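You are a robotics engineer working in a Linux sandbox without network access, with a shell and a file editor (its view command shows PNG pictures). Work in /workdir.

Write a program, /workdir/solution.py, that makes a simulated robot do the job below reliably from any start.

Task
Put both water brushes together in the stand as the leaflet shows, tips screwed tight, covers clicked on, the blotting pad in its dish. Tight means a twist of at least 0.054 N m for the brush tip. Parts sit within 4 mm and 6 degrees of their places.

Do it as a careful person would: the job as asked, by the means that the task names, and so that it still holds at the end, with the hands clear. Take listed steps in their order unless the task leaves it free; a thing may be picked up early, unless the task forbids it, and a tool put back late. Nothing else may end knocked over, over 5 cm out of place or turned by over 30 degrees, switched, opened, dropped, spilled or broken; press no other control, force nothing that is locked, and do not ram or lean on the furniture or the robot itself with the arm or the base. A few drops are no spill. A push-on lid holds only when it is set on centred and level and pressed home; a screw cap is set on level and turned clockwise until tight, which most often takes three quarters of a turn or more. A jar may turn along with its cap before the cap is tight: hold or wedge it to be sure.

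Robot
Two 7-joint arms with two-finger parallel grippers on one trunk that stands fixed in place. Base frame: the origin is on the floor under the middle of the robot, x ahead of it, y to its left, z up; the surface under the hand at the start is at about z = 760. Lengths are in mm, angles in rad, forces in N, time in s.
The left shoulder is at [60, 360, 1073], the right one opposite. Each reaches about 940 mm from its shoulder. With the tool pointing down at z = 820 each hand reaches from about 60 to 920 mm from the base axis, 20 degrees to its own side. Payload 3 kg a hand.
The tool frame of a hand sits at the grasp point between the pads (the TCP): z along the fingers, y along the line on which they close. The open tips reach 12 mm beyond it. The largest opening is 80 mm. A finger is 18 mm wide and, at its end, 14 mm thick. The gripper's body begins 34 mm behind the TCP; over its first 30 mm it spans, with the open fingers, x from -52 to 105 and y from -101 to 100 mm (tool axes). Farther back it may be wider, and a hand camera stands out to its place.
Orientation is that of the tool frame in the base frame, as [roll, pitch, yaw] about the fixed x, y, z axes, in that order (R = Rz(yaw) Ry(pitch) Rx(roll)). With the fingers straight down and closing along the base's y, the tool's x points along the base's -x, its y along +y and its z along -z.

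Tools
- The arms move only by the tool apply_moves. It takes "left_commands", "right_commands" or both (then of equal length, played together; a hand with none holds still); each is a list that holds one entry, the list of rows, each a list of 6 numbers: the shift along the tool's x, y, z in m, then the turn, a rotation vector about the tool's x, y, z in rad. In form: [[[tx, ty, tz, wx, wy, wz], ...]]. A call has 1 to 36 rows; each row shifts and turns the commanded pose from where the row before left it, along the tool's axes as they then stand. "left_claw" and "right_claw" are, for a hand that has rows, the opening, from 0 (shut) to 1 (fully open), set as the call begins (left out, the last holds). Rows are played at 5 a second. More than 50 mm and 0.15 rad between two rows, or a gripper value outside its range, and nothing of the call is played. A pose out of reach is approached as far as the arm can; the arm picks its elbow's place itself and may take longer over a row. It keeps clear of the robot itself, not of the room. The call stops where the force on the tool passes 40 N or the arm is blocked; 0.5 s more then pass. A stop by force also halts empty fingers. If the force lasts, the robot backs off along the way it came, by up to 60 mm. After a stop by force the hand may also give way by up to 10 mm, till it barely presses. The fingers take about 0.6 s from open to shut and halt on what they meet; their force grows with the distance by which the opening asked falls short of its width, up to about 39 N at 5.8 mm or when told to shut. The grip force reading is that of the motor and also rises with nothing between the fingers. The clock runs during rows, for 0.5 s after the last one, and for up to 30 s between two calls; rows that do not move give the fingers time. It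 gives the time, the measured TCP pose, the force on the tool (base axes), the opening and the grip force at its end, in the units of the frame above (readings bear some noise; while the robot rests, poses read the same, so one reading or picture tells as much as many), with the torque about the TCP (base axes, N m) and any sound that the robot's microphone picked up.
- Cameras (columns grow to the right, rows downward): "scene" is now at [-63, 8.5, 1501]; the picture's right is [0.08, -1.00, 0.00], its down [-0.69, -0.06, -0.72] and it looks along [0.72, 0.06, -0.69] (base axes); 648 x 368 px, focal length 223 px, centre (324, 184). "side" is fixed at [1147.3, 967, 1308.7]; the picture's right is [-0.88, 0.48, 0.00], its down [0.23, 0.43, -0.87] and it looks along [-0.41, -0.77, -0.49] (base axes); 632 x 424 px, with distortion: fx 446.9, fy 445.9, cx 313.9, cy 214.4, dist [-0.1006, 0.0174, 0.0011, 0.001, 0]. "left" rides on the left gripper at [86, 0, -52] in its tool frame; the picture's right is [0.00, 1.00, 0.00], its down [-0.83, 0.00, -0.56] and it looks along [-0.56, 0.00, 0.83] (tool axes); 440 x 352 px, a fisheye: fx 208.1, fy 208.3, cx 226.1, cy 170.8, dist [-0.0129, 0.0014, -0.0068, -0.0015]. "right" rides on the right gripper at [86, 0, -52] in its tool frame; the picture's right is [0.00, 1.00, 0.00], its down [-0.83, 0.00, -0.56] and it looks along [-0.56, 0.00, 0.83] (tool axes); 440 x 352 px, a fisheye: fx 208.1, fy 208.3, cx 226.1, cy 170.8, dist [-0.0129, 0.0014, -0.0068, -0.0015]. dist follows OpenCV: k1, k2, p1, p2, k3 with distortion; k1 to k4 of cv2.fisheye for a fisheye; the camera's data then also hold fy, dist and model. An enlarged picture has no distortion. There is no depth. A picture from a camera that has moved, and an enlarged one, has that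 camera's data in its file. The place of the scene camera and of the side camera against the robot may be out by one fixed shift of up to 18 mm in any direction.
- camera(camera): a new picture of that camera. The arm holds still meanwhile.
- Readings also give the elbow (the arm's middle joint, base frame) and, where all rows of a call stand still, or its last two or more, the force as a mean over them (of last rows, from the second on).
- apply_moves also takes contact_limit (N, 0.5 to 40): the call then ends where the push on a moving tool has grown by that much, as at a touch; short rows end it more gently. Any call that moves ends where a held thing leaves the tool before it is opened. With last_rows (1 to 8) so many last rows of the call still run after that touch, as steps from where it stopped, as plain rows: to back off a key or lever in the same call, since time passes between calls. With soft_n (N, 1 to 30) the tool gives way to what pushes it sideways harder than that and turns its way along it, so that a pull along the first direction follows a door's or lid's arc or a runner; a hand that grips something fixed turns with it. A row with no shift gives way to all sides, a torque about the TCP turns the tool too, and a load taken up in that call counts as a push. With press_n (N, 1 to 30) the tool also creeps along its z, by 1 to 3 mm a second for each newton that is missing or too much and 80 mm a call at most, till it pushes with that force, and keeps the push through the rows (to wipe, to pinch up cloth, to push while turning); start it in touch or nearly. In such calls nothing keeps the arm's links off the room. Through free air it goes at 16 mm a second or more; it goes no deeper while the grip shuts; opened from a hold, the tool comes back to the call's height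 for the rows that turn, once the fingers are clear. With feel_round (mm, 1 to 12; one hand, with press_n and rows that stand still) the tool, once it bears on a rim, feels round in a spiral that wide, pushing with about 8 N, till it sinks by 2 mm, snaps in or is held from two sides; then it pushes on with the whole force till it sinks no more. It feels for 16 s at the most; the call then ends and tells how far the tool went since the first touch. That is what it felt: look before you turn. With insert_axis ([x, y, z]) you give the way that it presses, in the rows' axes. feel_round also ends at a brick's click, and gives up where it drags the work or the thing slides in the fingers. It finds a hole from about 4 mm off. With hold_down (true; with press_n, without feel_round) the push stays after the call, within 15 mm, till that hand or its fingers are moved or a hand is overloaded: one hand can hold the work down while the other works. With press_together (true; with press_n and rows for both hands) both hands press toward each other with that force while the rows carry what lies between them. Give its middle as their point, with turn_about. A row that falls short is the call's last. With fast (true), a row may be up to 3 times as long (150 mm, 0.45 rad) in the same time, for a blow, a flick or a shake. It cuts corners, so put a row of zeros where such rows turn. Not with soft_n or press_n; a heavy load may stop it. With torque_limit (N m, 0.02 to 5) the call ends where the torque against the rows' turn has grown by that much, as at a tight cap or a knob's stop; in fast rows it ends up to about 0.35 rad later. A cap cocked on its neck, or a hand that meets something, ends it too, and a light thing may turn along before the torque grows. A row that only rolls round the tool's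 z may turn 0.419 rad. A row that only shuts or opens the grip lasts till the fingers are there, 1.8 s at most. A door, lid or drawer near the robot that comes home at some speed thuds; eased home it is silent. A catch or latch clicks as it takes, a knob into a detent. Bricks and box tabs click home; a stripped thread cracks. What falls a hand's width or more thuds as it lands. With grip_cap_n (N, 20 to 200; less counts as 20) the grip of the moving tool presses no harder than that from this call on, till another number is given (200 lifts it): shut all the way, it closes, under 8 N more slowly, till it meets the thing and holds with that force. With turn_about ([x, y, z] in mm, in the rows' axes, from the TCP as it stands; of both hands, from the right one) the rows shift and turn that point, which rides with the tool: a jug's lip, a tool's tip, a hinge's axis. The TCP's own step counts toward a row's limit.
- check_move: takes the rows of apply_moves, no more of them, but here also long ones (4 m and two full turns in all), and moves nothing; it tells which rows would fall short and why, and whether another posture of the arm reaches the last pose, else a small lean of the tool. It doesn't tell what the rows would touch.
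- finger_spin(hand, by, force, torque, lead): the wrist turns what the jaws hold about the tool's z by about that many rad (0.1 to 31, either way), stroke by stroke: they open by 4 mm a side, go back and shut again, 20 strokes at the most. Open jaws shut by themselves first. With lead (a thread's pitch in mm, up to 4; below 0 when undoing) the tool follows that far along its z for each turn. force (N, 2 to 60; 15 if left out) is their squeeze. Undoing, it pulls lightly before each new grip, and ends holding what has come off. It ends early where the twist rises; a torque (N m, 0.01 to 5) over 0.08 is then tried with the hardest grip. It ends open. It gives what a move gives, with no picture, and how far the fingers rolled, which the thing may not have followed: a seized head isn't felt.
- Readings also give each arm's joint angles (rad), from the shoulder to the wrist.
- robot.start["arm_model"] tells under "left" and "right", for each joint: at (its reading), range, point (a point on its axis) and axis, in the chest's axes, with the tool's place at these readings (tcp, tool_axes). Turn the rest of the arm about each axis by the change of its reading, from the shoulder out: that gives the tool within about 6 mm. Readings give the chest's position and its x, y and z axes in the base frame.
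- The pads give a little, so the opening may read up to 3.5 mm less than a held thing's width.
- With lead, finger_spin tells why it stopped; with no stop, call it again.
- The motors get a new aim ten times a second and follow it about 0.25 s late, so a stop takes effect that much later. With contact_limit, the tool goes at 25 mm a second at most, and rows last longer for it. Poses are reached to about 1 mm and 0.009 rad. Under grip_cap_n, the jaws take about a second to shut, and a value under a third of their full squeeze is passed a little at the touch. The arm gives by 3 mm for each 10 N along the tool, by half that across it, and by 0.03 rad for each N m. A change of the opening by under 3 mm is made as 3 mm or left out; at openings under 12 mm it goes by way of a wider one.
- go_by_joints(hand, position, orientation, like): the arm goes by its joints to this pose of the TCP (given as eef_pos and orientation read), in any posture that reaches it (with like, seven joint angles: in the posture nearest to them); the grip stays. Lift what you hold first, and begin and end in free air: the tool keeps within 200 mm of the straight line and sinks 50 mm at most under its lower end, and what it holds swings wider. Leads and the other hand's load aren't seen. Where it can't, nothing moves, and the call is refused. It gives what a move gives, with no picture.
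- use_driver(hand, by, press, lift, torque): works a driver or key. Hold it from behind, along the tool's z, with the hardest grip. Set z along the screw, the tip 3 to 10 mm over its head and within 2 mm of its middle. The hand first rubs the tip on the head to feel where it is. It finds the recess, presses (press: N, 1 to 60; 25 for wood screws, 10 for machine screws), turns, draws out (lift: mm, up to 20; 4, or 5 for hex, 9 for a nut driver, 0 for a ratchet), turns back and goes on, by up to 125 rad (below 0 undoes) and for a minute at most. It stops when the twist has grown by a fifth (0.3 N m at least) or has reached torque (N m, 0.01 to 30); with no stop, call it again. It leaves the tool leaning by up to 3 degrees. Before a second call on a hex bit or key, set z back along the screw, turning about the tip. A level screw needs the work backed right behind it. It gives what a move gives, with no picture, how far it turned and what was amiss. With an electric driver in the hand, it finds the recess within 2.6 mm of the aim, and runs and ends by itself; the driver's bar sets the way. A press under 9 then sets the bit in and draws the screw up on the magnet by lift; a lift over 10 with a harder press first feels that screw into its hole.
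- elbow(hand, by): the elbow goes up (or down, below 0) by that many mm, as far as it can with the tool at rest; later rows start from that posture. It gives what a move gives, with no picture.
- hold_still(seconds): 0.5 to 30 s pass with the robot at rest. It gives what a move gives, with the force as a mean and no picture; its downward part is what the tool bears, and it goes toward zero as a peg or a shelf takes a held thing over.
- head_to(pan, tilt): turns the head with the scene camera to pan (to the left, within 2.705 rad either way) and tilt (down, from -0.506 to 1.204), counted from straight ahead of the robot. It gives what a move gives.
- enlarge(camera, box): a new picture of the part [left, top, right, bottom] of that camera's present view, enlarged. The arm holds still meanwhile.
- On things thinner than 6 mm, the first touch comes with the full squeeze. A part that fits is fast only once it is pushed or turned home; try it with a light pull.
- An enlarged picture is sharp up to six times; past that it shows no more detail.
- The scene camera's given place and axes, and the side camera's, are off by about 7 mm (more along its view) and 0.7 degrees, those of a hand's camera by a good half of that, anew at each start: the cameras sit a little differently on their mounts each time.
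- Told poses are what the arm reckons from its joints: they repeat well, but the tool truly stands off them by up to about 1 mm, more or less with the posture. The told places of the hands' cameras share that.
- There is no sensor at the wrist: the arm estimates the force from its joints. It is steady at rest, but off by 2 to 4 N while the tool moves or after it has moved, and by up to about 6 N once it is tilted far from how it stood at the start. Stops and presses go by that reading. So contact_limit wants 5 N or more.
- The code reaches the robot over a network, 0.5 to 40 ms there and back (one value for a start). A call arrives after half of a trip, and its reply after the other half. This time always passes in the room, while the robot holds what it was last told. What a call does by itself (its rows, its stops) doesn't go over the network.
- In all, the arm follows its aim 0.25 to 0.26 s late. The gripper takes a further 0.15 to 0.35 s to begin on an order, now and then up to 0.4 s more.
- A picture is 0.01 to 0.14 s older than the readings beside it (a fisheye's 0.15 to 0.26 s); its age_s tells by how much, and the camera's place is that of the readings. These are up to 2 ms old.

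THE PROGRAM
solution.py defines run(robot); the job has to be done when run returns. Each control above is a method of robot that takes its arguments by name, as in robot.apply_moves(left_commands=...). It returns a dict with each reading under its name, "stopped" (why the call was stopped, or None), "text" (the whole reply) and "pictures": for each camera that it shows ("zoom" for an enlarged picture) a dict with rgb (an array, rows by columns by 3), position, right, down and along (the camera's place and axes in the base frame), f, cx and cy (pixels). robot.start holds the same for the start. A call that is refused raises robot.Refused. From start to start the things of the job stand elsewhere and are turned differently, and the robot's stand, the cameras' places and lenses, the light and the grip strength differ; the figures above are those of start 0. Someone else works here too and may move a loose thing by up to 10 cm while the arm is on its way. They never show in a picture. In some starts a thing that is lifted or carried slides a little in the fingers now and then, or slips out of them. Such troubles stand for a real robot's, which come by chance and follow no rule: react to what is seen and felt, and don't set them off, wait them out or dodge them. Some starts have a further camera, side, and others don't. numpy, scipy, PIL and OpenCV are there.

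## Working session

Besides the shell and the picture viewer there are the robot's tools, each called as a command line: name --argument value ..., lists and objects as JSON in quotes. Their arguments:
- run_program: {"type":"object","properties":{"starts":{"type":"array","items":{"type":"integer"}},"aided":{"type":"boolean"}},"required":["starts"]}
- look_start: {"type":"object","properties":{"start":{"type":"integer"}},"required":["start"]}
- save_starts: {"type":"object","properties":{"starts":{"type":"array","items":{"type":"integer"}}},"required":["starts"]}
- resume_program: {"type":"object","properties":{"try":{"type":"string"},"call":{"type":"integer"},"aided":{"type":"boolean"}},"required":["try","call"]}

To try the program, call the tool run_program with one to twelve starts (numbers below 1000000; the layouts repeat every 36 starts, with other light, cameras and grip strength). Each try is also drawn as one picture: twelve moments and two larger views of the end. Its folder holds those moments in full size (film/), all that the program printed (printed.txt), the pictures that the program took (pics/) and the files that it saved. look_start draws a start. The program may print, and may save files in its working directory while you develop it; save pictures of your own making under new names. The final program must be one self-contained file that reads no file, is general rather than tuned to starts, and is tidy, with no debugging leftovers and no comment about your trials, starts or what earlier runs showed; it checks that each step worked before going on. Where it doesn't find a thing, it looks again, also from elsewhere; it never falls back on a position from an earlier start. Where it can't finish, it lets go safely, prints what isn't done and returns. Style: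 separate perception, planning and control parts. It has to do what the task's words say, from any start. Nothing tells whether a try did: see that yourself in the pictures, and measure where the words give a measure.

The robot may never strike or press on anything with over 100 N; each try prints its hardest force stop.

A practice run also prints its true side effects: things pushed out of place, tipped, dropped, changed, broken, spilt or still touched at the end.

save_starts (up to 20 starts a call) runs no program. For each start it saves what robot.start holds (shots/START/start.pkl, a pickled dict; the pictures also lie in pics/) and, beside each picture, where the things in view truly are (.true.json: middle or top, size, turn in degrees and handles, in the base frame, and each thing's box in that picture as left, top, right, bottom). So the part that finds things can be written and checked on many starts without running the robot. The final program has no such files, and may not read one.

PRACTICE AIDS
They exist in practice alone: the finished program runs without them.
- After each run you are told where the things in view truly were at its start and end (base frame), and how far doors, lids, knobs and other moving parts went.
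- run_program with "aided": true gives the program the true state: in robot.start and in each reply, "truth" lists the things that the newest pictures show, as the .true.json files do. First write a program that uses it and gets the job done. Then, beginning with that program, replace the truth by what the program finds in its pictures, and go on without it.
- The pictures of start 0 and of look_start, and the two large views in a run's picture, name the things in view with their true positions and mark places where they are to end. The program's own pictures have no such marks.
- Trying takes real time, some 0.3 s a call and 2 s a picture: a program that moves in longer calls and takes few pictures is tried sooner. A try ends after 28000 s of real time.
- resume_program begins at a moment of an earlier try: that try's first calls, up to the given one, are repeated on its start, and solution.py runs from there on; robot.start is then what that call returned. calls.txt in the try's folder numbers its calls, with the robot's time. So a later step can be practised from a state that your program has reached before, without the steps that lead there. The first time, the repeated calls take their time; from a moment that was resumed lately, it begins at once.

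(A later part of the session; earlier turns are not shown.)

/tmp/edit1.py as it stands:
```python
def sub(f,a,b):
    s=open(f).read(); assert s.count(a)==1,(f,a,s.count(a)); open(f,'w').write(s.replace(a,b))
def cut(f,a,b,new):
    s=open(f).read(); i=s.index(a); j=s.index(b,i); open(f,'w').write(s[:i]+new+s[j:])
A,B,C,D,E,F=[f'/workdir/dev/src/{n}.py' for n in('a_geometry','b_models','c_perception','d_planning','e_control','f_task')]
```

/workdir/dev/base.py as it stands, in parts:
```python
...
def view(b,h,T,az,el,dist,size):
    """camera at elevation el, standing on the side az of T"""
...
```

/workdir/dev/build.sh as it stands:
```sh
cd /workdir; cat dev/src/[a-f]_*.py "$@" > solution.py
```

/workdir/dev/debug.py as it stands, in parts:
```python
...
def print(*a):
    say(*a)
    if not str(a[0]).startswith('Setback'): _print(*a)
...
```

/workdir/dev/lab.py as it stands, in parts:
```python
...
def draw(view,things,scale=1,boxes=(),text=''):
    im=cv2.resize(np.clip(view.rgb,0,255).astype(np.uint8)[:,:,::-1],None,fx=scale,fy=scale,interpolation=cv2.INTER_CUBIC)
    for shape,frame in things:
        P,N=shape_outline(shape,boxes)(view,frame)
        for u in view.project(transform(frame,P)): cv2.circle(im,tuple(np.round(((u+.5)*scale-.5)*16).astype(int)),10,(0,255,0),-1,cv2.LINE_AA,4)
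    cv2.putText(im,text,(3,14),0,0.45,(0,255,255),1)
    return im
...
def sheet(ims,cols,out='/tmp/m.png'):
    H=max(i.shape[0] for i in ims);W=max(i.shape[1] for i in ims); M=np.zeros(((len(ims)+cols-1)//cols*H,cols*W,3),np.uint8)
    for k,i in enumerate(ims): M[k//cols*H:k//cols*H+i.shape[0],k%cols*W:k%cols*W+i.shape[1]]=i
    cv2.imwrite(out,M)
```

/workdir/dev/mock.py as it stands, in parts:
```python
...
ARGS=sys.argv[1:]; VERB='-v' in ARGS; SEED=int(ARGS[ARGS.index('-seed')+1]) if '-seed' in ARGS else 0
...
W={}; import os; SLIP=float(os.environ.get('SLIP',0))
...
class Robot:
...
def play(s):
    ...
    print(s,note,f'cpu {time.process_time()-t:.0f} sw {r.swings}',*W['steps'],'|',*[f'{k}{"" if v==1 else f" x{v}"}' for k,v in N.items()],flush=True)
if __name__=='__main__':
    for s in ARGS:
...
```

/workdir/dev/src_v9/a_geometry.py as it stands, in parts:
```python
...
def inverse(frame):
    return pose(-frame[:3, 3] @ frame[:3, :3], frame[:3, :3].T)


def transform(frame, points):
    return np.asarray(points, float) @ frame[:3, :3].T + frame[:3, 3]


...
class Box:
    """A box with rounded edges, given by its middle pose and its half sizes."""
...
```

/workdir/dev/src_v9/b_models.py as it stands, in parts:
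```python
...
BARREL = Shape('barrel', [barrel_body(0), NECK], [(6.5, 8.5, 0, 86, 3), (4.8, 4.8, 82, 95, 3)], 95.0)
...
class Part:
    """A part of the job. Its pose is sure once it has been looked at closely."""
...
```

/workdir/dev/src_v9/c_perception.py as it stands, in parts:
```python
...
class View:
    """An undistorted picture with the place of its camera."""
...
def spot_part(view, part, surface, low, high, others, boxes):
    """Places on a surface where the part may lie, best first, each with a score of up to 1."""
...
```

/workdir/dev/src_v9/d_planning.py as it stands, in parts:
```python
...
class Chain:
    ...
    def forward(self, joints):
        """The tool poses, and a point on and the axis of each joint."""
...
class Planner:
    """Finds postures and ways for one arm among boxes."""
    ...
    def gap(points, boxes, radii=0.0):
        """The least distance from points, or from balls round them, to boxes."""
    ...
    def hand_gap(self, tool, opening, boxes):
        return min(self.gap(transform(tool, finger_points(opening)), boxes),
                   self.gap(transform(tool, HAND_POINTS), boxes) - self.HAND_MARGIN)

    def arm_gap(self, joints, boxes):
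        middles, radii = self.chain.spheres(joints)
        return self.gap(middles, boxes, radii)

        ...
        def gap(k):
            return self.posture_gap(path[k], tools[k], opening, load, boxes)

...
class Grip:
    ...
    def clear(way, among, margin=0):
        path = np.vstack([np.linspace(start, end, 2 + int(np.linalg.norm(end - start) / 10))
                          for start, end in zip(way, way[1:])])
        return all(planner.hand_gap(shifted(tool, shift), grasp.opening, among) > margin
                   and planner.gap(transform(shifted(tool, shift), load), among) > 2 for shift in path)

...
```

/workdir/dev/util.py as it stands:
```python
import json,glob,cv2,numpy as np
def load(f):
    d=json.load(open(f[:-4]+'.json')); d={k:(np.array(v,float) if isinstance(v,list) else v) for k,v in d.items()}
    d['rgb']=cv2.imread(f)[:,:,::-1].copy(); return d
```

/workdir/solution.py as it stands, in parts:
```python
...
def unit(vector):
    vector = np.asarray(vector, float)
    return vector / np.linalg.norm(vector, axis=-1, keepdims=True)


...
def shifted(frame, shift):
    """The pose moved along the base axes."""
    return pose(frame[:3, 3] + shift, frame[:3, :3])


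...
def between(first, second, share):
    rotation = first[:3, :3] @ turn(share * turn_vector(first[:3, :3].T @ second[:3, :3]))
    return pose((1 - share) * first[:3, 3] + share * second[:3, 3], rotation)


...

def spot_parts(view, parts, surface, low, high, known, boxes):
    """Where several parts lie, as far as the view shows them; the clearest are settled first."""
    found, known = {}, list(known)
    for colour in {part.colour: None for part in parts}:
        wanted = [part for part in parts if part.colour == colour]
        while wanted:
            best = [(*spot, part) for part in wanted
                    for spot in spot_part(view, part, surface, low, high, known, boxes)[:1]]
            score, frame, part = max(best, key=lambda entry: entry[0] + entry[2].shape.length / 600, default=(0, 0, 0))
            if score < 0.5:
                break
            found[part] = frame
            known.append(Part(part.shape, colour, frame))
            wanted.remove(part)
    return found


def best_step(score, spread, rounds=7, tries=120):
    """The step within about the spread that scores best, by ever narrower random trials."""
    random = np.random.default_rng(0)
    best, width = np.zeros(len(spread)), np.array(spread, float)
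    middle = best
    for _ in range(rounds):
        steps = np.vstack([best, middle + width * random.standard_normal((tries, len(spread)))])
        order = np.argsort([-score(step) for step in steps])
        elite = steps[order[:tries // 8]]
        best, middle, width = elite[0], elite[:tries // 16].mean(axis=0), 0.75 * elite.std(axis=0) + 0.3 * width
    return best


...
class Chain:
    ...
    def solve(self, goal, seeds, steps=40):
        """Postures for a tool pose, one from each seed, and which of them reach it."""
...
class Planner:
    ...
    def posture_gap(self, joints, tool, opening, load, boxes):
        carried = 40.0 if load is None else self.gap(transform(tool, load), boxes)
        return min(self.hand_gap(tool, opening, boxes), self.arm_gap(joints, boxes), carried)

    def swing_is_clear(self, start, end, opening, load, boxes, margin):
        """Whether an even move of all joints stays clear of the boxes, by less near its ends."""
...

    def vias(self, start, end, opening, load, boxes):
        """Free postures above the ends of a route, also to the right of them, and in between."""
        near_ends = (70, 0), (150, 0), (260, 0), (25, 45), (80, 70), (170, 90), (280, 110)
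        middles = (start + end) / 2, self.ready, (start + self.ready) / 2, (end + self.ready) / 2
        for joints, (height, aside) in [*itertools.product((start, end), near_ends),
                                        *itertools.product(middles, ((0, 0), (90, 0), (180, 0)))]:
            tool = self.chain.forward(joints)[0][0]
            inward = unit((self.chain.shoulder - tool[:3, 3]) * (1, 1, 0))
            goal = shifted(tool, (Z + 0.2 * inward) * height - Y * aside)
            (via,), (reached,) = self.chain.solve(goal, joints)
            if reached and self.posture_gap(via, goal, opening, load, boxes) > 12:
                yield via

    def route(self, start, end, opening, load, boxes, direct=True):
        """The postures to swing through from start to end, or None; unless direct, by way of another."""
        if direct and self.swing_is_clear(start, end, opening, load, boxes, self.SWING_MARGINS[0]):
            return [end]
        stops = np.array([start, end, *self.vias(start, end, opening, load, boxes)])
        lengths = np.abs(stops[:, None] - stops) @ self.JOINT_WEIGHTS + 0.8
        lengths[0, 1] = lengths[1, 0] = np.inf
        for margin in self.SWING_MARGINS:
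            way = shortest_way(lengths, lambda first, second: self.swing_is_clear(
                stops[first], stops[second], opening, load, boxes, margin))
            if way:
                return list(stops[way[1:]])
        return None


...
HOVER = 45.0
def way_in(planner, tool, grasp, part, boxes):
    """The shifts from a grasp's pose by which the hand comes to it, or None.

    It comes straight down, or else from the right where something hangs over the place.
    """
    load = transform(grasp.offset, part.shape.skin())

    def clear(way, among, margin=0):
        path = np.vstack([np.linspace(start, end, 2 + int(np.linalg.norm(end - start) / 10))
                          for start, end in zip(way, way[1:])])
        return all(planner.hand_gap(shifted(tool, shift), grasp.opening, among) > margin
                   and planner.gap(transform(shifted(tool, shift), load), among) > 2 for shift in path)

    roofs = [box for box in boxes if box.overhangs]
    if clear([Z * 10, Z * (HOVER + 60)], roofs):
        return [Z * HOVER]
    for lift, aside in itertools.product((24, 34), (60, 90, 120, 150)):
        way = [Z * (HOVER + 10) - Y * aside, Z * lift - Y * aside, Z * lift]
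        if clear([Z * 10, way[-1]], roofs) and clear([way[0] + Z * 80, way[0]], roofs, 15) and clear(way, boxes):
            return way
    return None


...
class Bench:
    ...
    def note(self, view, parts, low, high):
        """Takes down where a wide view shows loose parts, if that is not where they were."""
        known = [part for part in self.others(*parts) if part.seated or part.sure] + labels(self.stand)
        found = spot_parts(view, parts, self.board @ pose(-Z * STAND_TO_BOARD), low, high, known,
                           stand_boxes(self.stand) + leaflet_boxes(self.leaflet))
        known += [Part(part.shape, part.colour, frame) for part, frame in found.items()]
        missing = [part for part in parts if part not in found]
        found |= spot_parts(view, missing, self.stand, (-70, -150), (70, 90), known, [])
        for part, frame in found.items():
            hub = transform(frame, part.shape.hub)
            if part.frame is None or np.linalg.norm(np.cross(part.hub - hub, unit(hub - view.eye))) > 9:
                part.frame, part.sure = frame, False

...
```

```bash
cd /workdir && grep -B8 -A5 "STOP" runs/042_start14/trace.txt | grep -v spin | cut -c1-230 | head -50
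```

```text
[362 456s]  spot missing []
[362 456s]  spot missing []
[378 475s]  fit trial blue barrel [543.9  163.86 805.66] hd 144 tilt 66.5 sup 0.32 cov 0.60 d [ 0.6   0.57 -0.59] [15.78 23.82  0.07]  true [-3.9   3.14  8.34] yaw 89.0 tilt 0
[378 475s]  fit trial blue barrel [544.02 166.12 806.76] hd 144 tilt 66.2 sup 0.36 cov 0.66 d [ 2.04 -1.68  1.13] [ 24.14 -15.75  -0.05]  true [-4.02  0.88  7.24] yaw 89.0 tilt 0
[378 475s]  fit trial blue barrel [553.55 156.86 802.54] hd -36 tilt 116.7 sup 0.37 cov 0.61 d [ 1.3  -1.63  4.22] [ 15.4  -27.13   0.26]  true [-13.55  10.14  11.46] yaw 89.0 tilt 0
[378 475s]  fit trial blue barrel [555.13 158.09 800.91] hd -36 tilt 121.9 sup 0.34 cov 0.69 d [-3.68 -0.02  4.4 ] [-32.36 -14.81   0.01]  true [-15.13   8.91  13.09] yaw 89.0 tilt 0
[378 475s]  fit trial blue barrel [539.5  166.61 813.8 ] hd 0 tilt 0.0 sup 0.98 cov 0.86 d [-6.93  5.03  6.04] [ 0.    0.   -0.25]  true [0.5  0.39 0.2 ] yaw 89.0 tilt 0
[378 475s] TAKE blue barrel shift right bite 8.2 off [-3.28  0.   46.29] toolz [ 0.82 -0.   -0.57] open 27 cost 2.8/3.5 way [ 0.  0. 45.]
[391 499s] STOP go_by_joints stopped (right hand): the force on the tool passed its limit at 57 N (the readings are from after the stop); the commanded pose is now the measured on
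[391 499s] Setback: the right arm was stopped: stopped (right hand): the force on the tool passed its limit at 57 N (the readings are from after the stop); the commanded pose is now the measured one.
[402 515s]  stand [630.95 104.28 799.95] 0.11 sup 0.90
[402 515s]  spot missing []
[402 515s]  spot missing []
[416 533s]  fit trial blue barrel [478.82 167.76 769.66] hd 179 tilt 95.6 sup 0.99 cov 0.85 d [-2.97  0.59  1.05] [-0.75 -5.56 -0.  ]  true [ 1.18  0.24 -0.66] yaw 89.0 tilt 96
--
[801 1023s] reach_over right q [ 0.67  0.78  0.05  1.23 -0.04  1.13 -0.84] 
[803 1024s]  fit see_seated blue tip [628.42 130.52 892.4 ] hd 168 tilt 0.1 sup 0.88 cov 0.41 d [-0.54 -0.02 -0.55] [-0.02 -0.1  -0.  ]  true [ 0.58 -0.52  0.6 ] yaw -167.0 tilt 0
[823 1156s] screw blue tip [([629.0, 130.0, 821.0], -90.0), ([629.0, 80.0, 821.0], 91.0), ([629.0, 76.0, 783.0], -90.0)] 
[831 1164s]  stand [629.92 104.03 799.95] 0.13 sup 0.86
[831 1164s]  spot missing []
--
[1010 1419s] reach_over right q [ 0.59  0.65  0.08  1.45 -0.06  1.04 -0.88] 
[1012 1420s]  fit see_seated orange tip [628.53  81.28 892.88] hd 20 tilt 0.1 sup 0.88 cov 0.88 d [-1.49  1.93 -0.07] [-0.03  0.08 -0.  ]  true [ 0.47 -1.28  0.12] yaw 173.0 tilt 0
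[1034 1556s] screw orange tip [([629.0, 130.0, 821.0], -91.0), ([629.0, 80.0, 821.0], 90.0), ([629.0, 76.0, 783.0], -90.0)] 
[1042 1566s]  stand [630.09 104.77 799.95] 0.11 sup 0.91
[1042 1566s]  spot missing []
```

```bash
cd /workdir && grep -E "^ *(84[6-9]|85[0-6])\b" runs/042_start7/calls.txt | cut -c1-420; echo; grep -E "^ *(37[89]|38[0-9]|39[0-2])\b" runs/042_start14/calls.txt | cut -c1-330; ls runs/042_start7 runs/042_start7/film
```

```text
846 1279.5 s apply_moves
847 1280.6 s apply_moves
848 1281.7 s apply_moves
849 1284.2 s apply_moves
850 1285.5 s apply_moves
851 1287.8 s apply_moves
852 1289.5 s apply_moves
853 1291.2 s apply_moves
854 1292.7 s go_by_joints
855 1294.7 s hold_still
856 1295.6 s go_by_joints

378 475.4 s enlarge
379 481.4 s apply_moves
380 482.5 s go_by_joints
381 484.5 s go_by_joints
382 486.0 s go_by_joints
383 487.6 s go_by_joints
384 489.4 s go_by_joints
385 491.5 s go_by_joints
386 492.7 s go_by_joints
387 494.5 s go_by_joints
388 495.6 s go_by_joints
389 496.5 s go_by_joints
390 497.5 s go_by_joints
391 498.6 s go_by_joints
392 500.6 s hold_still
runs/042_start7:
calls.txt
film
film.png
log.pkl
pics
printed.txt
solution.py
trace.txt

runs/042_start7/film:
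00_0s.png
01_69s.png
02_144s.png
03_225s.png
04_427s.png
05_659s.png
06_929s.png
07_1299s.png
08_1773s.png
09_2071s.png
10_2418s.png
11_2746s.png
```

```bash
cd /workdir && grep -H "STOP.*held thing left" runs/*/trace.txt | cut -c1-90; grep -H "slipped out" runs/*/trace.txt | cut -c1-110
```

```text
runs/035_start44/trace.txt:[160 192s] STOP apply_moves stopped in row 4 (right hand): the 
runs/041_start32/trace.txt:[701 966s] STOP go_by_joints stopped (left hand): the held thin
runs/041_start37/trace.txt:[287 417s] STOP apply_moves stopped in row 8 (left hand): the h
runs/042_start7/trace.txt:[854 1293s] STOP go_by_joints stopped (right hand): the held thi
runs/040_start32/trace.txt:[150 181s] Setback: the magenta pad slipped out.
runs/040_start32/trace.txt:[331 413s] Setback: the blue barrel slipped out.
runs/040_start32/trace.txt:[539 686s] Setback: the blue tip slipped out.
runs/040_start32/trace.txt:[1558 2359s] Setback: the orange cover slipped out.
runs/041_start32/trace.txt:[146 180s] Setback: the magenta pad slipped out.
runs/041_start32/trace.txt:[327 418s] Setback: the blue barrel slipped out.
runs/041_start32/trace.txt:[590 793s] Setback: the blue tip slipped out.
runs/041_start32/trace.txt:[1127 1771s] Setback: the orange cover slipped out.
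```

```bash
cd /workdir && sh dev/build.sh && cat dev/lab.py | head -30 && cat > /tmp/carry.py <<'E'
import sys
src=open('/workdir/dev/mock.py').read().replace("if __name__=='__main__':","if 0:")
exec(src)
P=[]
_g=Robot.go_by_joints
def g(s,hand,**a):
    q0=s.q[hand].copy()
    r=_g(s,hand,**a)
    if W['held'] and W['held'][0]==hand:
        n=W['held'][1]
        if not P or P[-1][0] is not W['held']: P.append([W['held'],[transform(inverse(W['stand']),s.ch[hand].forward(q0)[0][0][:3,3])]])
        P[-1][1].append(transform(inverse(W['stand']),s.T[hand][:3,3]))
    return r
Robot.go_by_joints=g
for s in ARGS:
    P.clear(); play(int(s))
    for h,p in P: print('   ',h[1],h[0],' '.join(f'({a[0]:.0f},{a[1]:.0f},{a[2]+40:.0f})' for a in p))
E
export OMP_NUM_THREADS=1 OPENBLAS_NUM_THREADS=1; python3 /tmp/carry.py 7 5 14
```

```text
import glob,pickle,time,json,sys
for _f in sorted(glob.glob('/workdir/dev/src/[a-f]_*.py')): exec(compile(open(_f).read(),_f,'exec'))
exec(open('/workdir/dev/util.py').read())
np.set_printoptions(precision=2,suppress=True,linewidth=200)
def draw(view,things,scale=1,boxes=(),text=''):
    im=cv2.resize(np.clip(view.rgb,0,255).astype(np.uint8)[:,:,::-1],None,fx=scale,fy=scale,interpolation=cv2.INTER_CUBIC)
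    for shape,frame in things:
        P,N=shape_outline(shape,boxes)(view,frame)
        for u in view.project(transform(frame,P)): cv2.circle(im,tuple(np.round(((u+.5)*scale-.5)*16).astype(int)),10,(0,255,0),-1,cv2.LINE_AA,4)
    cv2.putText(im,text,(3,14),0,0.45,(0,255,255),1)
    return im
def drawbox(im,view,box,scale=1):
    C=transform(box.frame,corners(-box.half,box.half)); U=((view.project(C)+.5)*scale).astype(int)
    for i in range(8):
        for b in(1,2,4):
            if not i&b: cv2.line(im,tuple(U[i]),tuple(U[i|b]),(0,0,255),1,cv2.LINE_AA)
def sheet(ims,cols,out='/tmp/m.png'):
    H=max(i.shape[0] for i in ims);W=max(i.shape[1] for i in ims); M=np.zeros(((len(ims)+cols-1)//cols*H,cols*W,3),np.uint8)
    for k,i in enumerate(ims): M[k//cols*H:k//cols*H+i.shape[0],k%cols*W:k%cols*W+i.shape[1]]=i
    cv2.imwrite(out,M)
7  cpu 32 sw 511 mpadR0 bbarL0 obarR0 btip*L1 btip*L2 btipR1 otipR5 bcovR1 ocovR0 | left arm has no clear way. Done.
    magenta pad right (-134,-156,73) (-75,-119,76) (-31,-82,80) (0,-48,87)
    blue barrel left (11,128,67) (-5,63,147) (-28,89,124) (-45,113,111) (-54,133,106) (-57,143,108) (-58,141,114) (-61,125,121) (-71,97,126) (-92,61,128)
    orange barrel right (10,-178,67) (-3,-181,137) (-31,-190,116) (-49,-200,105) (-58,-205,101) (-60,-201,104) (-59,-184,111) (-61,-154,119) (-70,-112,125) (-92,-61,128)
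    blue tip left (-12,188,69) (-16,162,79) (-21,137,90) (-27,113,101) (-34,90,114) (-41,68,126) (-49,47,140) (-58,28,154) (-66,9,169) (-76,-8,185) (-85,-24,201) (-95,-39,218) (-106,-55,238) (-86,-25,150) (-77,18,68)
    blue tip right (-80,15,66) (-92,8,136) (-116,9,113) (-131,2,97) (-133,-7,91) (-126,-10,94) (-112,-1,107) (-100,22,129) (-95,61,156)
    orange tip right (-136,112,63) (-147,103,133) (-158,52,102) (-157,-1,85) (-147,-47,84) (-130,-79,95) (-112,-90,114) (-100,-81,136) (-101,-54,156)
    blue cover right (-111,59,64) (-122,32,56) (-124,7,58) (-116,-10,69) (-104,-15,88) (-92,-5,114) (-88,21,143) (-96,61,173)
    orange cover right (-112,-99,64) (-133,-106,59) (-145,-118,58) (-147,-132,63) (-139,-141,75) (-125,-141,93) (-109,-128,117) (-97,-101,145) (-95,-61,174)
5  cpu 44 sw 516 mpadR0 bcov*R15 bbar*L0 bbarR1 obarR0 btipL3 otipR2 bcovR1 ocovR1 | no watcher magenta pad Done.
    magenta pad right (-112,-59,75) (-94,-57,106) (-79,-56,138) (-65,-57,171) (-40,-52,145) (-18,-50,117) (0,-48,86)
    blue cover right (65,-23,67) (52,-27,137) (37,-25,121) (15,-15,109) (-14,1,97) (-56,22,84) (-111,41,68)
    blue barrel left (11,121,72) (2,97,74) (-8,74,76) (-19,51,78) (-30,28,80) (-42,5,82) (-55,-17,84) (-69,-39,86) (-84,-60,88) (-99,-81,89) (-94,-39,64)
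    blue barrel right (-99,-46,65) (-112,-51,135) (-124,-45,120) (-131,-43,108) (-132,-41,100) (-127,-38,98) (-118,-27,101) (-107,-8,108) (-99,21,119) (-97,61,130)
    orange barrel right (9,-178,68) (-17,-187,84) (-34,-198,109) (-45,-203,143) (-53,-200,181) (-49,-185,178) (-49,-161,173) (-55,-130,163) (-69,-96,148) (-92,-61,128)
    blue tip left (-33,156,66) (-41,117,151) (-65,78,236) (-72,79,190) (-74,83,160) (-74,87,142) (-73,88,134) (-72,86,134) (-73,81,138) (-77,74,144) (-84,68,150) (-95,63,156)
    orange tip right (-51,-136,65) (-64,-139,135) (-92,-154,112) (-110,-172,101) (-117,-185,99) (-113,-188,107) (-104,-176,119) (-95,-148,134) (-91,-101,147) (-101,-41,156)
    blue cover right (-98,42,64) (-107,17,61) (-107,-5,67) (-100,-18,83) (-91,-18,105) (-84,-4,130) (-84,23,154) (-96,61,173)
    orange cover right (-53,-238,64) (-67,-239,134) (-94,-231,116) (-110,-227,108) (-114,-219,110) (-108,-201,121) (-98,-166,138) (-93,-112,156) (-101,-40,173)
14  cpu 15 sw 434 mpadR0 bbarL0 obarR0 btipL5 otipR1 bcovL1 ocovL1 | Done.
    magenta pad right (-116,38,75) (-85,19,78) (-56,-1,81) (-27,-24,84) (0,-48,87)
    blue barrel left (10,126,68) (-5,60,148) (-38,75,126) (-63,95,111) (-79,116,104) (-86,134,103) (-86,144,107) (-81,142,114) (-77,127,122) (-79,99,127) (-92,61,128)
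    orange barrel right (10,-178,67) (-3,-184,137) (-41,-178,112) (-69,-180,94) (-82,-183,85) (-84,-178,86) (-79,-157,96) (-79,-118,111) (-92,-61,128)
    blue tip left (-44,90,67) (-58,95,137) (-86,108,120) (-106,124,111) (-116,139,108) (-118,149,110) (-113,150,118) (-105,140,128) (-98,118,138) (-96,84,148) (-102,41,157)
    orange tip right (-115,167,66) (-124,115,90) (-126,58,122) (-124,4,158) (-110,-32,150) (-99,-55,151) (-95,-62,156)
    blue cover left (-104,-102,64) (-140,-54,51) (-155,0,52) (-149,46,68) (-130,72,96) (-110,70,133) (-101,40,173)
    orange cover left (-89,-56,64) (-122,-36,53) (-138,-9,51) (-138,14,59) (-125,25,78) (-106,16,105) (-93,-13,138) (-95,-61,173)
```

View /workdir/runs/042_start7/film/07_1299s.png

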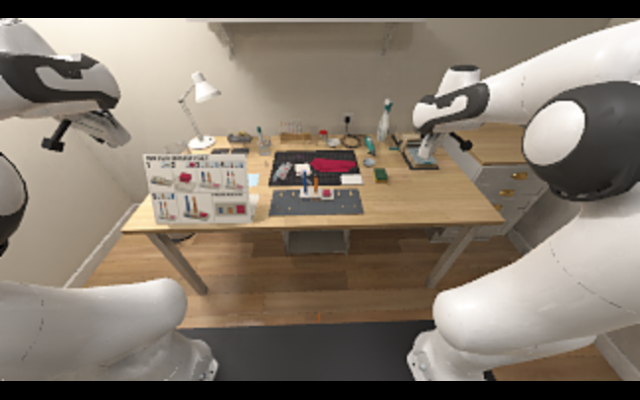

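```bash
cd /workdir && awk '/DROP/{f=1} f' runs/042_start16/trace.txt | grep -v "stand \[" | head -50 | cut -c1-110 | uniq
```

```text
[378 477s] DROP orange barrel
[383 492s] Setback: stress drop.
[392 504s]  spot missing ['orange barrel']
[395 509s]  spot missing ['orange barrel']
[400 518s]  spot missing ['orange barrel']
[409 532s]  spot missing ['orange barrel', 'orange cover']
[418 546s]  spot missing ['orange barrel']
[423 551s]  spot missing []
[438 570s]  fit trial orange barrel [ 555.47 -189.07  768.62] hd -92 tilt 93.6 sup 0.32 cov 0.39 d [-3.58 -1.4
[438 570s]  fit trial orange barrel [ 555.53 -188.91  766.58] hd -91 tilt 93.7 sup 0.36 cov 0.45 d [-1.45  5.6
[438 570s]  fit trial orange barrel [ 556.05 -180.14  772.89] hd 91 tilt 81.1 sup 0.27 cov 0.37 d [-0.3   1.93
[438 570s]  fit trial orange barrel [ 555.84 -181.2   767.86] hd 90 tilt 88.1 sup 0.32 cov 0.44 d [ 1.66  4.78
[438 570s]  fit trial orange barrel [ 551.1  -176.41  773.23] hd 0 tilt 0.0 sup 0.19 cov 0.31 d [-3.08  5.24 -
[449 585s]  spot missing ['orange barrel']
[459 598s]  spot missing ['orange barrel', 'orange cover']
[463 602s]  spot missing ['orange barrel']
[469 608s]  spot missing ['orange barrel', 'orange cover']
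[478 621s]  spot missing ['orange barrel', 'orange cover']
[487 633s]  spot missing ['orange barrel', 'orange cover']
[492 637s]  spot missing ['orange barrel', 'orange cover']
[500 646s]  spot missing ['orange barrel', 'orange cover']
[500 646s] Setback: the orange barrel was not found.
[506 654s]  spot missing ['orange barrel']
[509 659s]  spot missing ['orange barrel']
[514 668s]  spot missing ['orange barrel']
[523 682s]  spot missing ['orange barrel', 'orange cover']
[532 696s]  spot missing ['orange barrel']
[537 700s]  spot missing []
[552 719s]  fit trial orange barrel [ 554.83 -184.57  768.12] hd -91 tilt 94.2 sup 0.36 cov 0.42 d [-4.04 -0.7
[552 719s]  fit trial orange barrel [ 555.   -186.    765.58] hd -91 tilt 94.0 sup 0.36 cov 0.47 d [-0.87  6.5
```

```bash
cd /workdir && cat dev/util.py | head -40; cat > /tmp/s16.py <<'E'
exec(open('/workdir/dev/lab.py').read())
LOG,VIEWS=pickle.load(open('runs/042_start16/log.pkl','rb'))
def mk(n):
    d=VIEWS[n]; v=View.__new__(View); v.rgb=d['rgb'].astype(np.float32); v.frame=d['frame']; v.focal=d['focal']; v.centre=d['centre']; v.size=np.array(v.rgb.shape[1::-1]); v.screens=[Box(*b) for b in d['screens']]; return v
ims=[];seen=set()
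for e in LOG:
    if e['what']=='spot' and 390<e['views'][0]<450 and e['views'][0] not in seen:
        n=e['views'][0]; seen.add(n); v=mk(n)
        r=spot_part(v,Part(BARREL,'orange'),*e['args'],[],[])
        print(n,[(round(s,2),transform(f,BARREL.hub)[:2].round()) for s,f in r[:4]])
        ims.append(cv2.resize(draw(v,[],text=str(n)),(420,360)))
sheet(ims[1:],3)
E
python3 /tmp/s16.py
```

```text
import json,glob,cv2,numpy as np
def load(f):
    d=json.load(open(f[:-4]+'.json')); d={k:(np.array(v,float) if isinstance(v,list) else v) for k,v in d.items()}
    d['rgb']=cv2.imread(f)[:,:,::-1].copy(); return d
392 [(0.74, array([ 726., -161.])), (0.64, array([ 729., -160.])), (0.5, array([ 853., -255.])), (0.36, array([661., -40.]))]
395 [(0.75, array([ 726., -161.])), (0.64, array([ 729., -160.])), (0.5, array([ 853., -255.])), (0.36, array([661., -40.]))]
400 [(0.4, array([ 861., -261.])), (0.32, array([ 665., -172.])), (0.3, array([659., -35.])), (0.0, array([ 748., -146.]))]
409 [(0.19, array([658., -31.]))]
418 [(0.51, array([ 861., -273.])), (0.31, array([ 699., -166.]))]
423 [(0.55, array([ 572., -145.])), (0.55, array([ 571., -145.])), (0.45, array([ 694., -170.])), (0.4, array([ 528., -119.]))]
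449 [(0.42, array([ 571., -314.])), (0.42, array([ 570., -312.])), (0.32, array([ 695., -145.])), (0.11, array([ 723., -132.]))]
```

View /tmp/m.png

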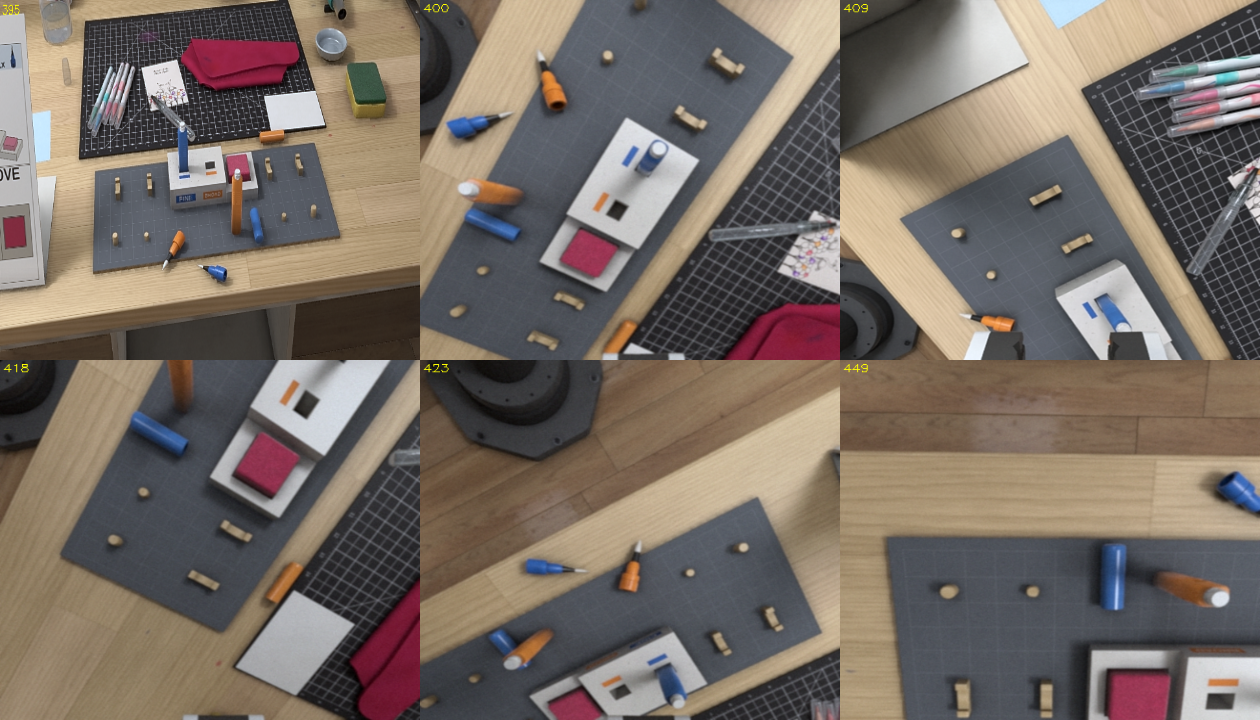

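```bash
cd /workdir && cat > /tmp/e11.py <<'E'
exec(open('/tmp/edit1.py').read())
cut(C,'def spot_parts(','def best_step(','''def in_line(view, part, frame):
    """Whether a part that a view shows at a pose may be where it was before."""
    hub = transform(frame, part.shape.hub)
    return part.frame is not None and np.linalg.norm(np.cross(part.hub - hub, unit(hub - view.eye))) < 9


def spot_parts(view, parts, surface, low, high, known, boxes):
    """Where several parts lie, as far as the view shows them; the clearest and the unmoved are settled first."""
    found, known = {}, list(known)
    for colour in {part.colour: None for part in parts}:
        wanted = [part for part in parts if part.colour == colour]
        while spots := [(score + part.shape.length / 600 + 0.2 * (part.sure and in_line(view, part, frame)), frame, part)
                        for part in wanted for score, frame in spot_part(view, part, surface, low, high, known, boxes)
                        if score > 0.5]:
            _, frame, part = max(spots, key=lambda spot: spot[0])
            found[part] = frame
            known.append(Part(part.shape, colour, frame))
            wanted.remove(part)
    return found


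''')
sub(C,'''        while spots := [(score + part.shape.length / 600 + 0.2 * (part.sure and in_line(view, part, frame)), frame, part)
                        for part in wanted for score, frame in spot_part(view, part, surface, low, high, known, boxes)
                        if score > 0.5]:
            _, frame, part = max(spots, key=lambda spot: spot[0])
''','''        while spots := [(part, frame, score) for part in wanted
                        for score, frame in spot_part(view, part, surface, low, high, known, boxes) if score > 0.5]:
            part, frame, _ = max(spots, key=lambda spot: claim(*spot))
''')
sub(C,'''    found, known = {}, list(known)
''','''    def claim(part, frame, score):
        return score + part.shape.length / 600 + 0.2 * (part.sure and in_line(view, part, frame))

    found, known = {}, list(known)
''')
sub(F,'''self.stand, (-70, -150), (70, 90), known, [])
        for part, frame in found.items():
            hub = transform(frame, part.shape.hub)
            if part.frame is None or np.linalg.norm(np.cross(part.hub - hub, unit(hub - view.eye))) > 9:
''','''self.stand, (-150, -150), (70, 90), known, [])
        for part, frame in found.items():
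            if not in_line(view, part, frame):
''')
sub(D,'''    if clear([Z * 10, Z * (HOVER + 60)], roofs):
        return [Z * HOVER]
''','''    hover = max(HOVER, transform(tool, load)[:, 2].max() - tool[2, 3] + 35)
    if clear([Z * 10, Z * (hover + 60)], roofs):
        return [Z * hover]
''')
cut(D,'    def vias(self','        stops = np.array([start, end, *self.vias','''    def free_posture(self, near, goal, opening, load, boxes, margin):
        """The posture near another that reaches a tool pose with room to spare, or None."""
        (joints,), (reached,) = self.chain.solve(goal, near)
        return joints if reached and self.posture_gap(joints, goal, opening, load, boxes) > margin else None

    def vias(self, start, end, opening, load, boxes):
        """Free postures above the ends of a route, also to the right of them, and in between."""
        near_ends = (70, 0), (150, 0), (260, 0), (25, 45), (80, 70), (170, 90), (280, 110)
        middles = (start + end) / 2, self.ready, (start + self.ready) / 2, (end + self.ready) / 2
        for joints, (height, aside) in [*itertools.product((start, end), near_ends),
                                        *itertools.product(middles, ((0, 0), (90, 0), (180, 0)))]:
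            tool = self.chain.forward(joints)[0][0]
            inward = unit((self.chain.shoulder - tool[:3, 3]) * (1, 1, 0))
            goal = shifted(tool, (Z + 0.2 * inward) * height - Y * aside)
            via = self.free_posture(joints, goal, opening, load, boxes, self.SWING_MARGINS[1])
            if via is not None:
                yield via

    def beeline(self, start, end, opening, load, boxes):
        """A route that carries a load straight and low, so that it does not swing out to the table's edge; or None."""
        path, margin = np.linspace(start, end, 4), self.SWING_MARGINS[0]
        tools = self.chain.forward(path)[0]
        tools[:, :3, 3] = np.linspace(tools[0, :3, 3], tools[-1, :3, 3], len(path))
        for height in (0, 35, 70):
            vias = [self.free_posture(joints, shifted(tool, Z * height), opening, load, boxes, margin)
                    for joints, tool in zip(path[1:-1], tools[1:-1])]
            if all(via is not None for via in vias) and all(
                    self.swing_is_clear(first, second, opening, load, boxes, margin)
                    for first, second in zip([start, *vias], [*vias, end])):
                return [*vias, end]
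        return None

    def route(self, start, end, opening, load, boxes, direct=True):
        """The postures to swing through from start to end, or None; unless direct, by way of another."""
        if direct and load is not None and (straight := self.beeline(start, end, opening, load, boxes)):
            return straight
        if direct and self.swing_is_clear(start, end, opening, load, boxes, self.SWING_MARGINS[0]):
            return [end]
''')
E
python3 /tmp/e11.py && sh dev/build.sh && awk 'length>120' solution.py; export OMP_NUM_THREADS=1 OPENBLAS_NUM_THREADS=1; python3 /tmp/carry.py 7 5 14
```

```text
7  cpu 29 sw 511 mpadR0 bbarL0 obarR0 btip*L1 btip*L2 btipR1 otipR5 bcovR1 ocovR0 | left arm has no clear way. Done.
    magenta pad right (-134,-156,73) (-89,-120,78) (-45,-84,82) (-20,-65,84) (0,-48,87)
    blue barrel left (11,128,67) (-10,112,79) (-22,106,97) (-24,106,123) (-36,107,126) (-46,100,134) (-58,83,143) (-57,87,144) (-61,83,142) (-73,74,137) (-92,61,128)
    orange barrel right (10,-178,67) (-10,-156,79) (-22,-145,97) (-24,-139,123) (-36,-135,126) (-46,-122,134) (-58,-100,143) (-58,-97,144) (-68,-82,140) (-92,-61,128)
    blue tip left (-12,188,69) (-16,162,79) (-21,137,90) (-27,113,101) (-34,90,114) (-41,68,126) (-49,47,140) (-58,28,154) (-66,9,169) (-76,-8,185) (-85,-24,201) (-95,-39,218) (-106,-55,238) (-86,-25,150) (-77,18,68)
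    blue tip right (-80,15,66) (-92,34,91) (-85,30,131) (-91,33,140) (-90,46,161) (-87,38,156) (-88,43,155) (-95,61,156)
    orange tip right (-136,112,63) (-143,89,67) (-125,57,94) (-120,19,103) (-113,1,125) (-98,-30,138) (-94,-48,150) (-101,-54,156)
    blue cover right (-111,59,64) (-118,64,108) (-106,60,170) (-101,51,185) (-101,60,207) (-89,50,199) (-86,52,189) (-96,61,173)
    orange cover right (-112,-99,64) (-133,-106,59) (-145,-118,58) (-147,-132,63) (-139,-141,75) (-125,-141,93) (-109,-128,117) (-97,-101,145) (-95,-61,174)
5  cpu 44 sw 515 mpadR0 bcov*R15 bbar*L0 bbarR1 obarR0 btipL3 otipR2 bcovR1 ocovR1 | no watcher magenta pad Done.
    magenta pad right (-112,-59,75) (-93,-57,94) (-75,-55,114) (-55,-53,116) (-37,-52,118) (-17,-49,103) (0,-48,86)
    blue cover right (65,-23,67) (41,-12,84) (6,-1,102) (-20,8,103) (-52,20,102) (-78,31,86) (-111,41,68)
    blue barrel left (11,121,72) (0,103,83) (-12,85,94) (-24,68,105) (-35,50,104) (-47,32,103) (-59,14,102) (-70,-4,90) (-82,-22,77) (-94,-39,64)
    blue barrel right (-99,-46,65) (-104,-26,70) (-105,-15,76) (-98,-10,87) (-101,-2,90) (-100,9,97) (-98,25,108) (-93,28,115) (-92,40,123) (-97,61,130)
    orange barrel right (9,-178,68) (-11,-161,77) (-23,-150,95) (-25,-139,123) (-34,-137,130) (-44,-123,138) (-58,-100,143) (-58,-91,147) (-69,-76,143) (-92,-61,128)
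    blue tip left (-33,156,66) (-41,117,151) (-65,78,236) (-72,79,190) (-74,83,160) (-74,87,142) (-73,88,134) (-72,86,134) (-73,81,138) (-77,74,144) (-84,68,150) (-95,63,156)
    orange tip right (-51,-136,65) (-64,-139,135) (-92,-154,112) (-110,-172,101) (-117,-185,99) (-113,-188,107) (-104,-176,119) (-95,-148,134) (-91,-101,147) (-101,-41,156)
    blue cover right (-98,42,64) (-106,45,74) (-97,48,100) (-96,42,110) (-95,44,123) (-96,55,137) (-88,50,155) (-87,53,167) (-96,61,173)
    orange cover right (-53,-238,64) (-67,-195,108) (-69,-172,170) (-78,-148,185) (-85,-106,207) (-83,-98,199) (-86,-75,189) (-101,-40,173)
14  cpu 16 sw 438 mpadR0 bbarL0 obarR0 btipL5 otipR1 bcovL1 ocovL1 | Done.
    magenta pad right (-116,38,75) (-96,24,95) (-77,9,114) (-58,-5,116) (-39,-20,118) (-19,-33,102) (0,-48,87)
    blue barrel left (10,126,68) (-9,104,81) (-23,99,97) (-24,105,123) (-39,105,126) (-49,99,134) (-58,83,143) (-57,91,144) (-60,89,143) (-71,78,138) (-92,61,128)
    orange barrel right (10,-178,67) (-10,-152,82) (-23,-140,99) (-24,-139,122) (-39,-132,124) (-49,-119,131) (-58,-100,143) (-60,-100,138) (-70,-86,134) (-92,-61,128)
    blue tip left (-44,90,67) (-58,95,137) (-86,108,120) (-106,124,111) (-116,139,108) (-118,149,110) (-113,150,118) (-105,140,128) (-98,118,138) (-96,84,148) (-102,41,157)
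    orange tip right (-115,167,66) (-117,130,75) (-108,91,96) (-106,49,106) (-102,14,126) (-93,-31,139) (-95,-62,156)
    blue cover left (-104,-102,64) (-116,-84,74) (-103,-55,100) (-107,-22,113) (-102,-7,137) (-94,23,150) (-92,39,164) (-101,40,173)
    orange cover left (-89,-56,64) (-102,-62,74) (-91,-58,100) (-96,-49,113) (-93,-59,137) (-85,-46,150) (-84,-48,163) (-95,-61,173)
```

```bash
cd /workdir && cat > /tmp/carry2.py <<'E'
import sys
src=open('/workdir/dev/mock.py').read().replace("if __name__=='__main__':","if 0:")
exec(src)
import builtins
_b=Planner.beeline
def b(s,start,end,opening,load,boxes):
    r=_b(s,start,end,opening,load,boxes)
    if r is None:
        path=np.linspace(start,end,4); tools=s.chain.forward(path)[0]; tools[:, :3, 3] = np.linspace(tools[0, :3, 3], tools[-1, :3, 3], len(path))
        out=[]
        for h in(0,35,70):
            o=[]
            for j,t in zip(path[1:-1],tools[1:-1]):
                g=shifted(t,Z*h); (q,),(ok,)=s.chain.solve(g,j); o.append((int(ok),round(s.hand_gap(g,opening,boxes)),round(s.arm_gap(q,boxes)),round(s.gap(transform(g,load),boxes))))
            out.append(o)
        builtins.print('  ',W['held'][1],out)
    return r
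Planner.beeline=b
for s in ARGS: play(int(s))
E
export OMP_NUM_THREADS=1 OPENBLAS_NUM_THREADS=1; python3 /tmp/carry2.py 7 14 & python3 /tmp/carry2.py 5 0 1 > /tmp/o; wait; cat /tmp/o
```

```text
   blue tip [[(1, 16, 40, 35), (1, 17, 40, 14)], [(1, 24, 40, 40), (1, 37, 40, 14)], [(1, 27, 40, 40), (1, 37, 40, 27)]]
   orange cover [[(1, 11, 40, 40), (1, 37, 40, 40)], [(1, 19, 40, 40), (1, 37, 40, 40)], [(1, 37, 40, 40), (1, 37, 40, 40)]]
7  cpu 30 sw 511 mpadR0 bbarL0 obarR0 btip*L1 btip*L2 btipR1 otipR5 bcovR1 ocovR0 | left arm has no clear way. Done.
   blue tip [[(1, -1, 40, 36), (1, 30, 40, 40)], [(1, 34, 40, 40), (1, 37, 40, 40)], [(1, 37, 40, 40), (1, 37, 40, 40)]]
14  cpu 14 sw 438 mpadR0 bbarL0 obarR0 btipL5 otipR1 bcovL1 ocovL1 | Done.
   blue tip [[(1, 16, 40, 40), (1, 37, 40, 40)], [(1, 37, 40, 40), (1, 37, 40, 40)], [(1, 37, 40, 40), (1, 37, 40, 40)]]
   orange tip [[(1, 11, 32, 40), (1, 23, 40, 40)], [(1, 14, 40, 40), (1, 28, 40, 40)], [(1, 18, 40, 40), (1, 32, 40, 40)]]
5  cpu 42 sw 515 mpadR0 bcov*R15 bbar*L0 bbarR1 obarR0 btipL3 otipR2 bcovR1 ocovR1 | no watcher magenta pad Done.
   orange tip [[(1, -5, 4, 40), (1, -4, 40, 40)], [(1, 2, 20, 40), (1, 8, 40, 40)], [(1, 28, 40, 40), (1, 24, 40, 40)]]
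   blue cover [[(1, -7, 12, 20), (1, -9, -2, 21)], [(1, -5, 39, 40), (1, -8, 28, 40)], [(1, 2, 40, 40), (1, -6, 40, 40)]]
0  cpu 21 sw 514 mpadL0 bbarL0 obarR0 btip*R7 btipR0 otipR2 bcov*L6 bcovR1 ocovR1 | Done.
   orange tip [[(1, 36, 40, 26), (1, -3, 40, 33)], [(1, 37, 40, 40), (1, 26, 40, 40)], [(1, 37, 40, 40), (1, 37, 40, 40)]]
1  cpu 59 sw 621 mpadR0 bcov>>L3[ -0. -12.] bcov*L11 bbar*L-0 bbarR2 obar*R2 obarR2 btipL0 otip*R4 otipR1 bcovR1 ocovL1 | Done.
```

```bash
cd /workdir && cat > /tmp/e12.py <<'E'
exec(open('/tmp/edit1.py').read())
sub(D,'''        for height in (0, 35, 70):
            vias = [self.free_posture(joints, shifted(tool, Z * height), opening, load, boxes, margin)
                    for joints, tool in zip(path[1:-1], tools[1:-1])]
''','''        for heights in ((20, 10, 0), (45, 35, 20), (80, 70, 50)):
            vias = [self.free_posture(joints, shifted(tool, Z * height), opening, load, boxes, margin)
                    for joints, tool, height in zip(path, tools, heights)]
''')
E
python3 /tmp/e12.py; export OMP_NUM_THREADS=1 OPENBLAS_NUM_THREADS=1; python3 /tmp/carry2.py 7 14 2 3 & python3 /tmp/carry2.py 5 0 1 > /tmp/o; wait; cat /tmp/o
```

```text
   blue tip [[(1, 16, 40, 35), (1, 17, 40, 14)], [(1, 24, 40, 40), (1, 37, 40, 14)], [(1, 27, 40, 40), (1, 37, 40, 27)]]
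7  cpu 31 sw 519 mpadR0 bbarL0 obarR0 btip*L1 btip*L2 btipR1 otipR5 bcovR1 ocovR0 | left arm has no clear way. Done.
14  cpu 16 sw 445 mpadR0 bbarL0 obarR0 btipL5 otipR1 bcovL1 ocovL1 | Done.
   orange tip [[(1, -9, 7, 30), (1, 23, 40, 21)], [(1, -5, 38, 32), (1, 29, 40, 26)], [(1, 8, 40, 36), (1, 37, 40, 40)]]
   blue cover [[(1, -9, 19, 40), (1, 37, 40, 40)], [(1, -5, 40, 40), (1, 37, 40, 40)], [(1, 14, 40, 40), (1, 37, 40, 40)]]
2  cpu 16 sw 476 mpadR0 bbarL0 obar*R6 obarL1 btipL3 otipL7 bcovR2 ocovR1 | Done.
   orange tip [[(1, 29, 40, 40), (1, 18, 40, 40)], [(1, 35, 40, 40), (1, 37, 40, 40)], [(1, 37, 40, 40), (1, 37, 40, 40)]]
3  cpu 26 sw 520 mpadL2 btip>>L11[-8. 95.] btip*L9b2.1 bbarL0 obarR0 btipR1 otipL4 bcovL0 ocovL3 | Done.
   blue barrel [[(1, 18, 40, 16), (1, 18, 40, 14)], [(1, 37, 40, 40), (1, 37, 40, 40)], [(1, 37, 40, 40), (1, 37, 40, 40)]]
   blue tip [[(1, 16, 40, 40), (1, 37, 40, 40)], [(1, 37, 40, 40), (1, 37, 40, 40)], [(1, 37, 40, 40), (1, 37, 40, 40)]]
   orange tip [[(1, 11, 32, 40), (1, 23, 40, 40)], [(1, 14, 40, 40), (1, 28, 40, 40)], [(1, 18, 40, 40), (1, 32, 40, 40)]]
5  cpu 44 sw 523 mpadR0 bcov*R15 bbar*L0 bbarR1 obarR0 btipL3 otipR2 bcovR1 ocovR1 | no watcher magenta pad Done.
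   orange tip [[(1, -5, 4, 40), (1, -4, 40, 40)], [(1, 2, 20, 40), (1, 8, 40, 40)], [(1, 28, 40, 40), (1, 24, 40, 40)]]
   blue cover [[(1, -7, 12, 20), (1, -9, -2, 21)], [(1, -5, 39, 40), (1, -8, 28, 40)], [(1, 2, 40, 40), (1, -6, 40, 40)]]
0  cpu 23 sw 521 mpadL0 bbarL0 obarR0 btip*R7 btipR0 otipR2 bcov*L6 bcovR1 ocovR1 | Done.
   orange tip [[(1, 36, 40, 26), (1, -3, 40, 33)], [(1, 37, 40, 40), (1, 26, 40, 40)], [(1, 37, 40, 40), (1, 37, 40, 40)]]
1  cpu 56 sw 632 mpadR0 bcov>>L3[ -0. -12.] bcov*L11 bbar*L-0 bbarR2 obar*R2 obarR2 btipL0 otip*R4 otipR1 bcovR1 ocovL1 | Done.
```

```bash
cd /workdir && rm -rf dev/src_v9 && cp -r dev/src dev/src_v9 && export OMP_NUM_THREADS=1 OPENBLAS_NUM_THREADS=1; (timeout 570 python3 dev/mock.py 4 6 $(seq 8 2 35) > /tmp/m_a.txt 2>&1 & timeout 570 python3 dev/mock.py $(seq 9 2 35) > /tmp/m_b.txt 2>&1; wait); cat /tmp/m_a.txt /tmp/m_b.txt | sort -n > /tmp/m_v9.txt; wc -l /tmp/m_v9.txt; grep -c "Done" /tmp/m_v9.txt; grep -v "| Done.$" /tmp/m_v9.txt | cut -c1-260; sh dev/build.sh dev/debug.py; python3 -c "import ast;ast.parse(open('solution.py').read())"
```

```text
30 /tmp/m_v9.txt
30
15  cpu 31 sw 477 mpadR0 bcov*R3 bbarL3 obarR0 btip*L4 btipR1 otipR1 bcovL1 ocovR1 | no watcher magenta pad Done.
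20  cpu 20 sw 510 mpadR0 otip*L3 bbarL3 obarR0 btipL3 otipR1 bcovL6 ocovR1 | no watcher magenta pad Done.
```

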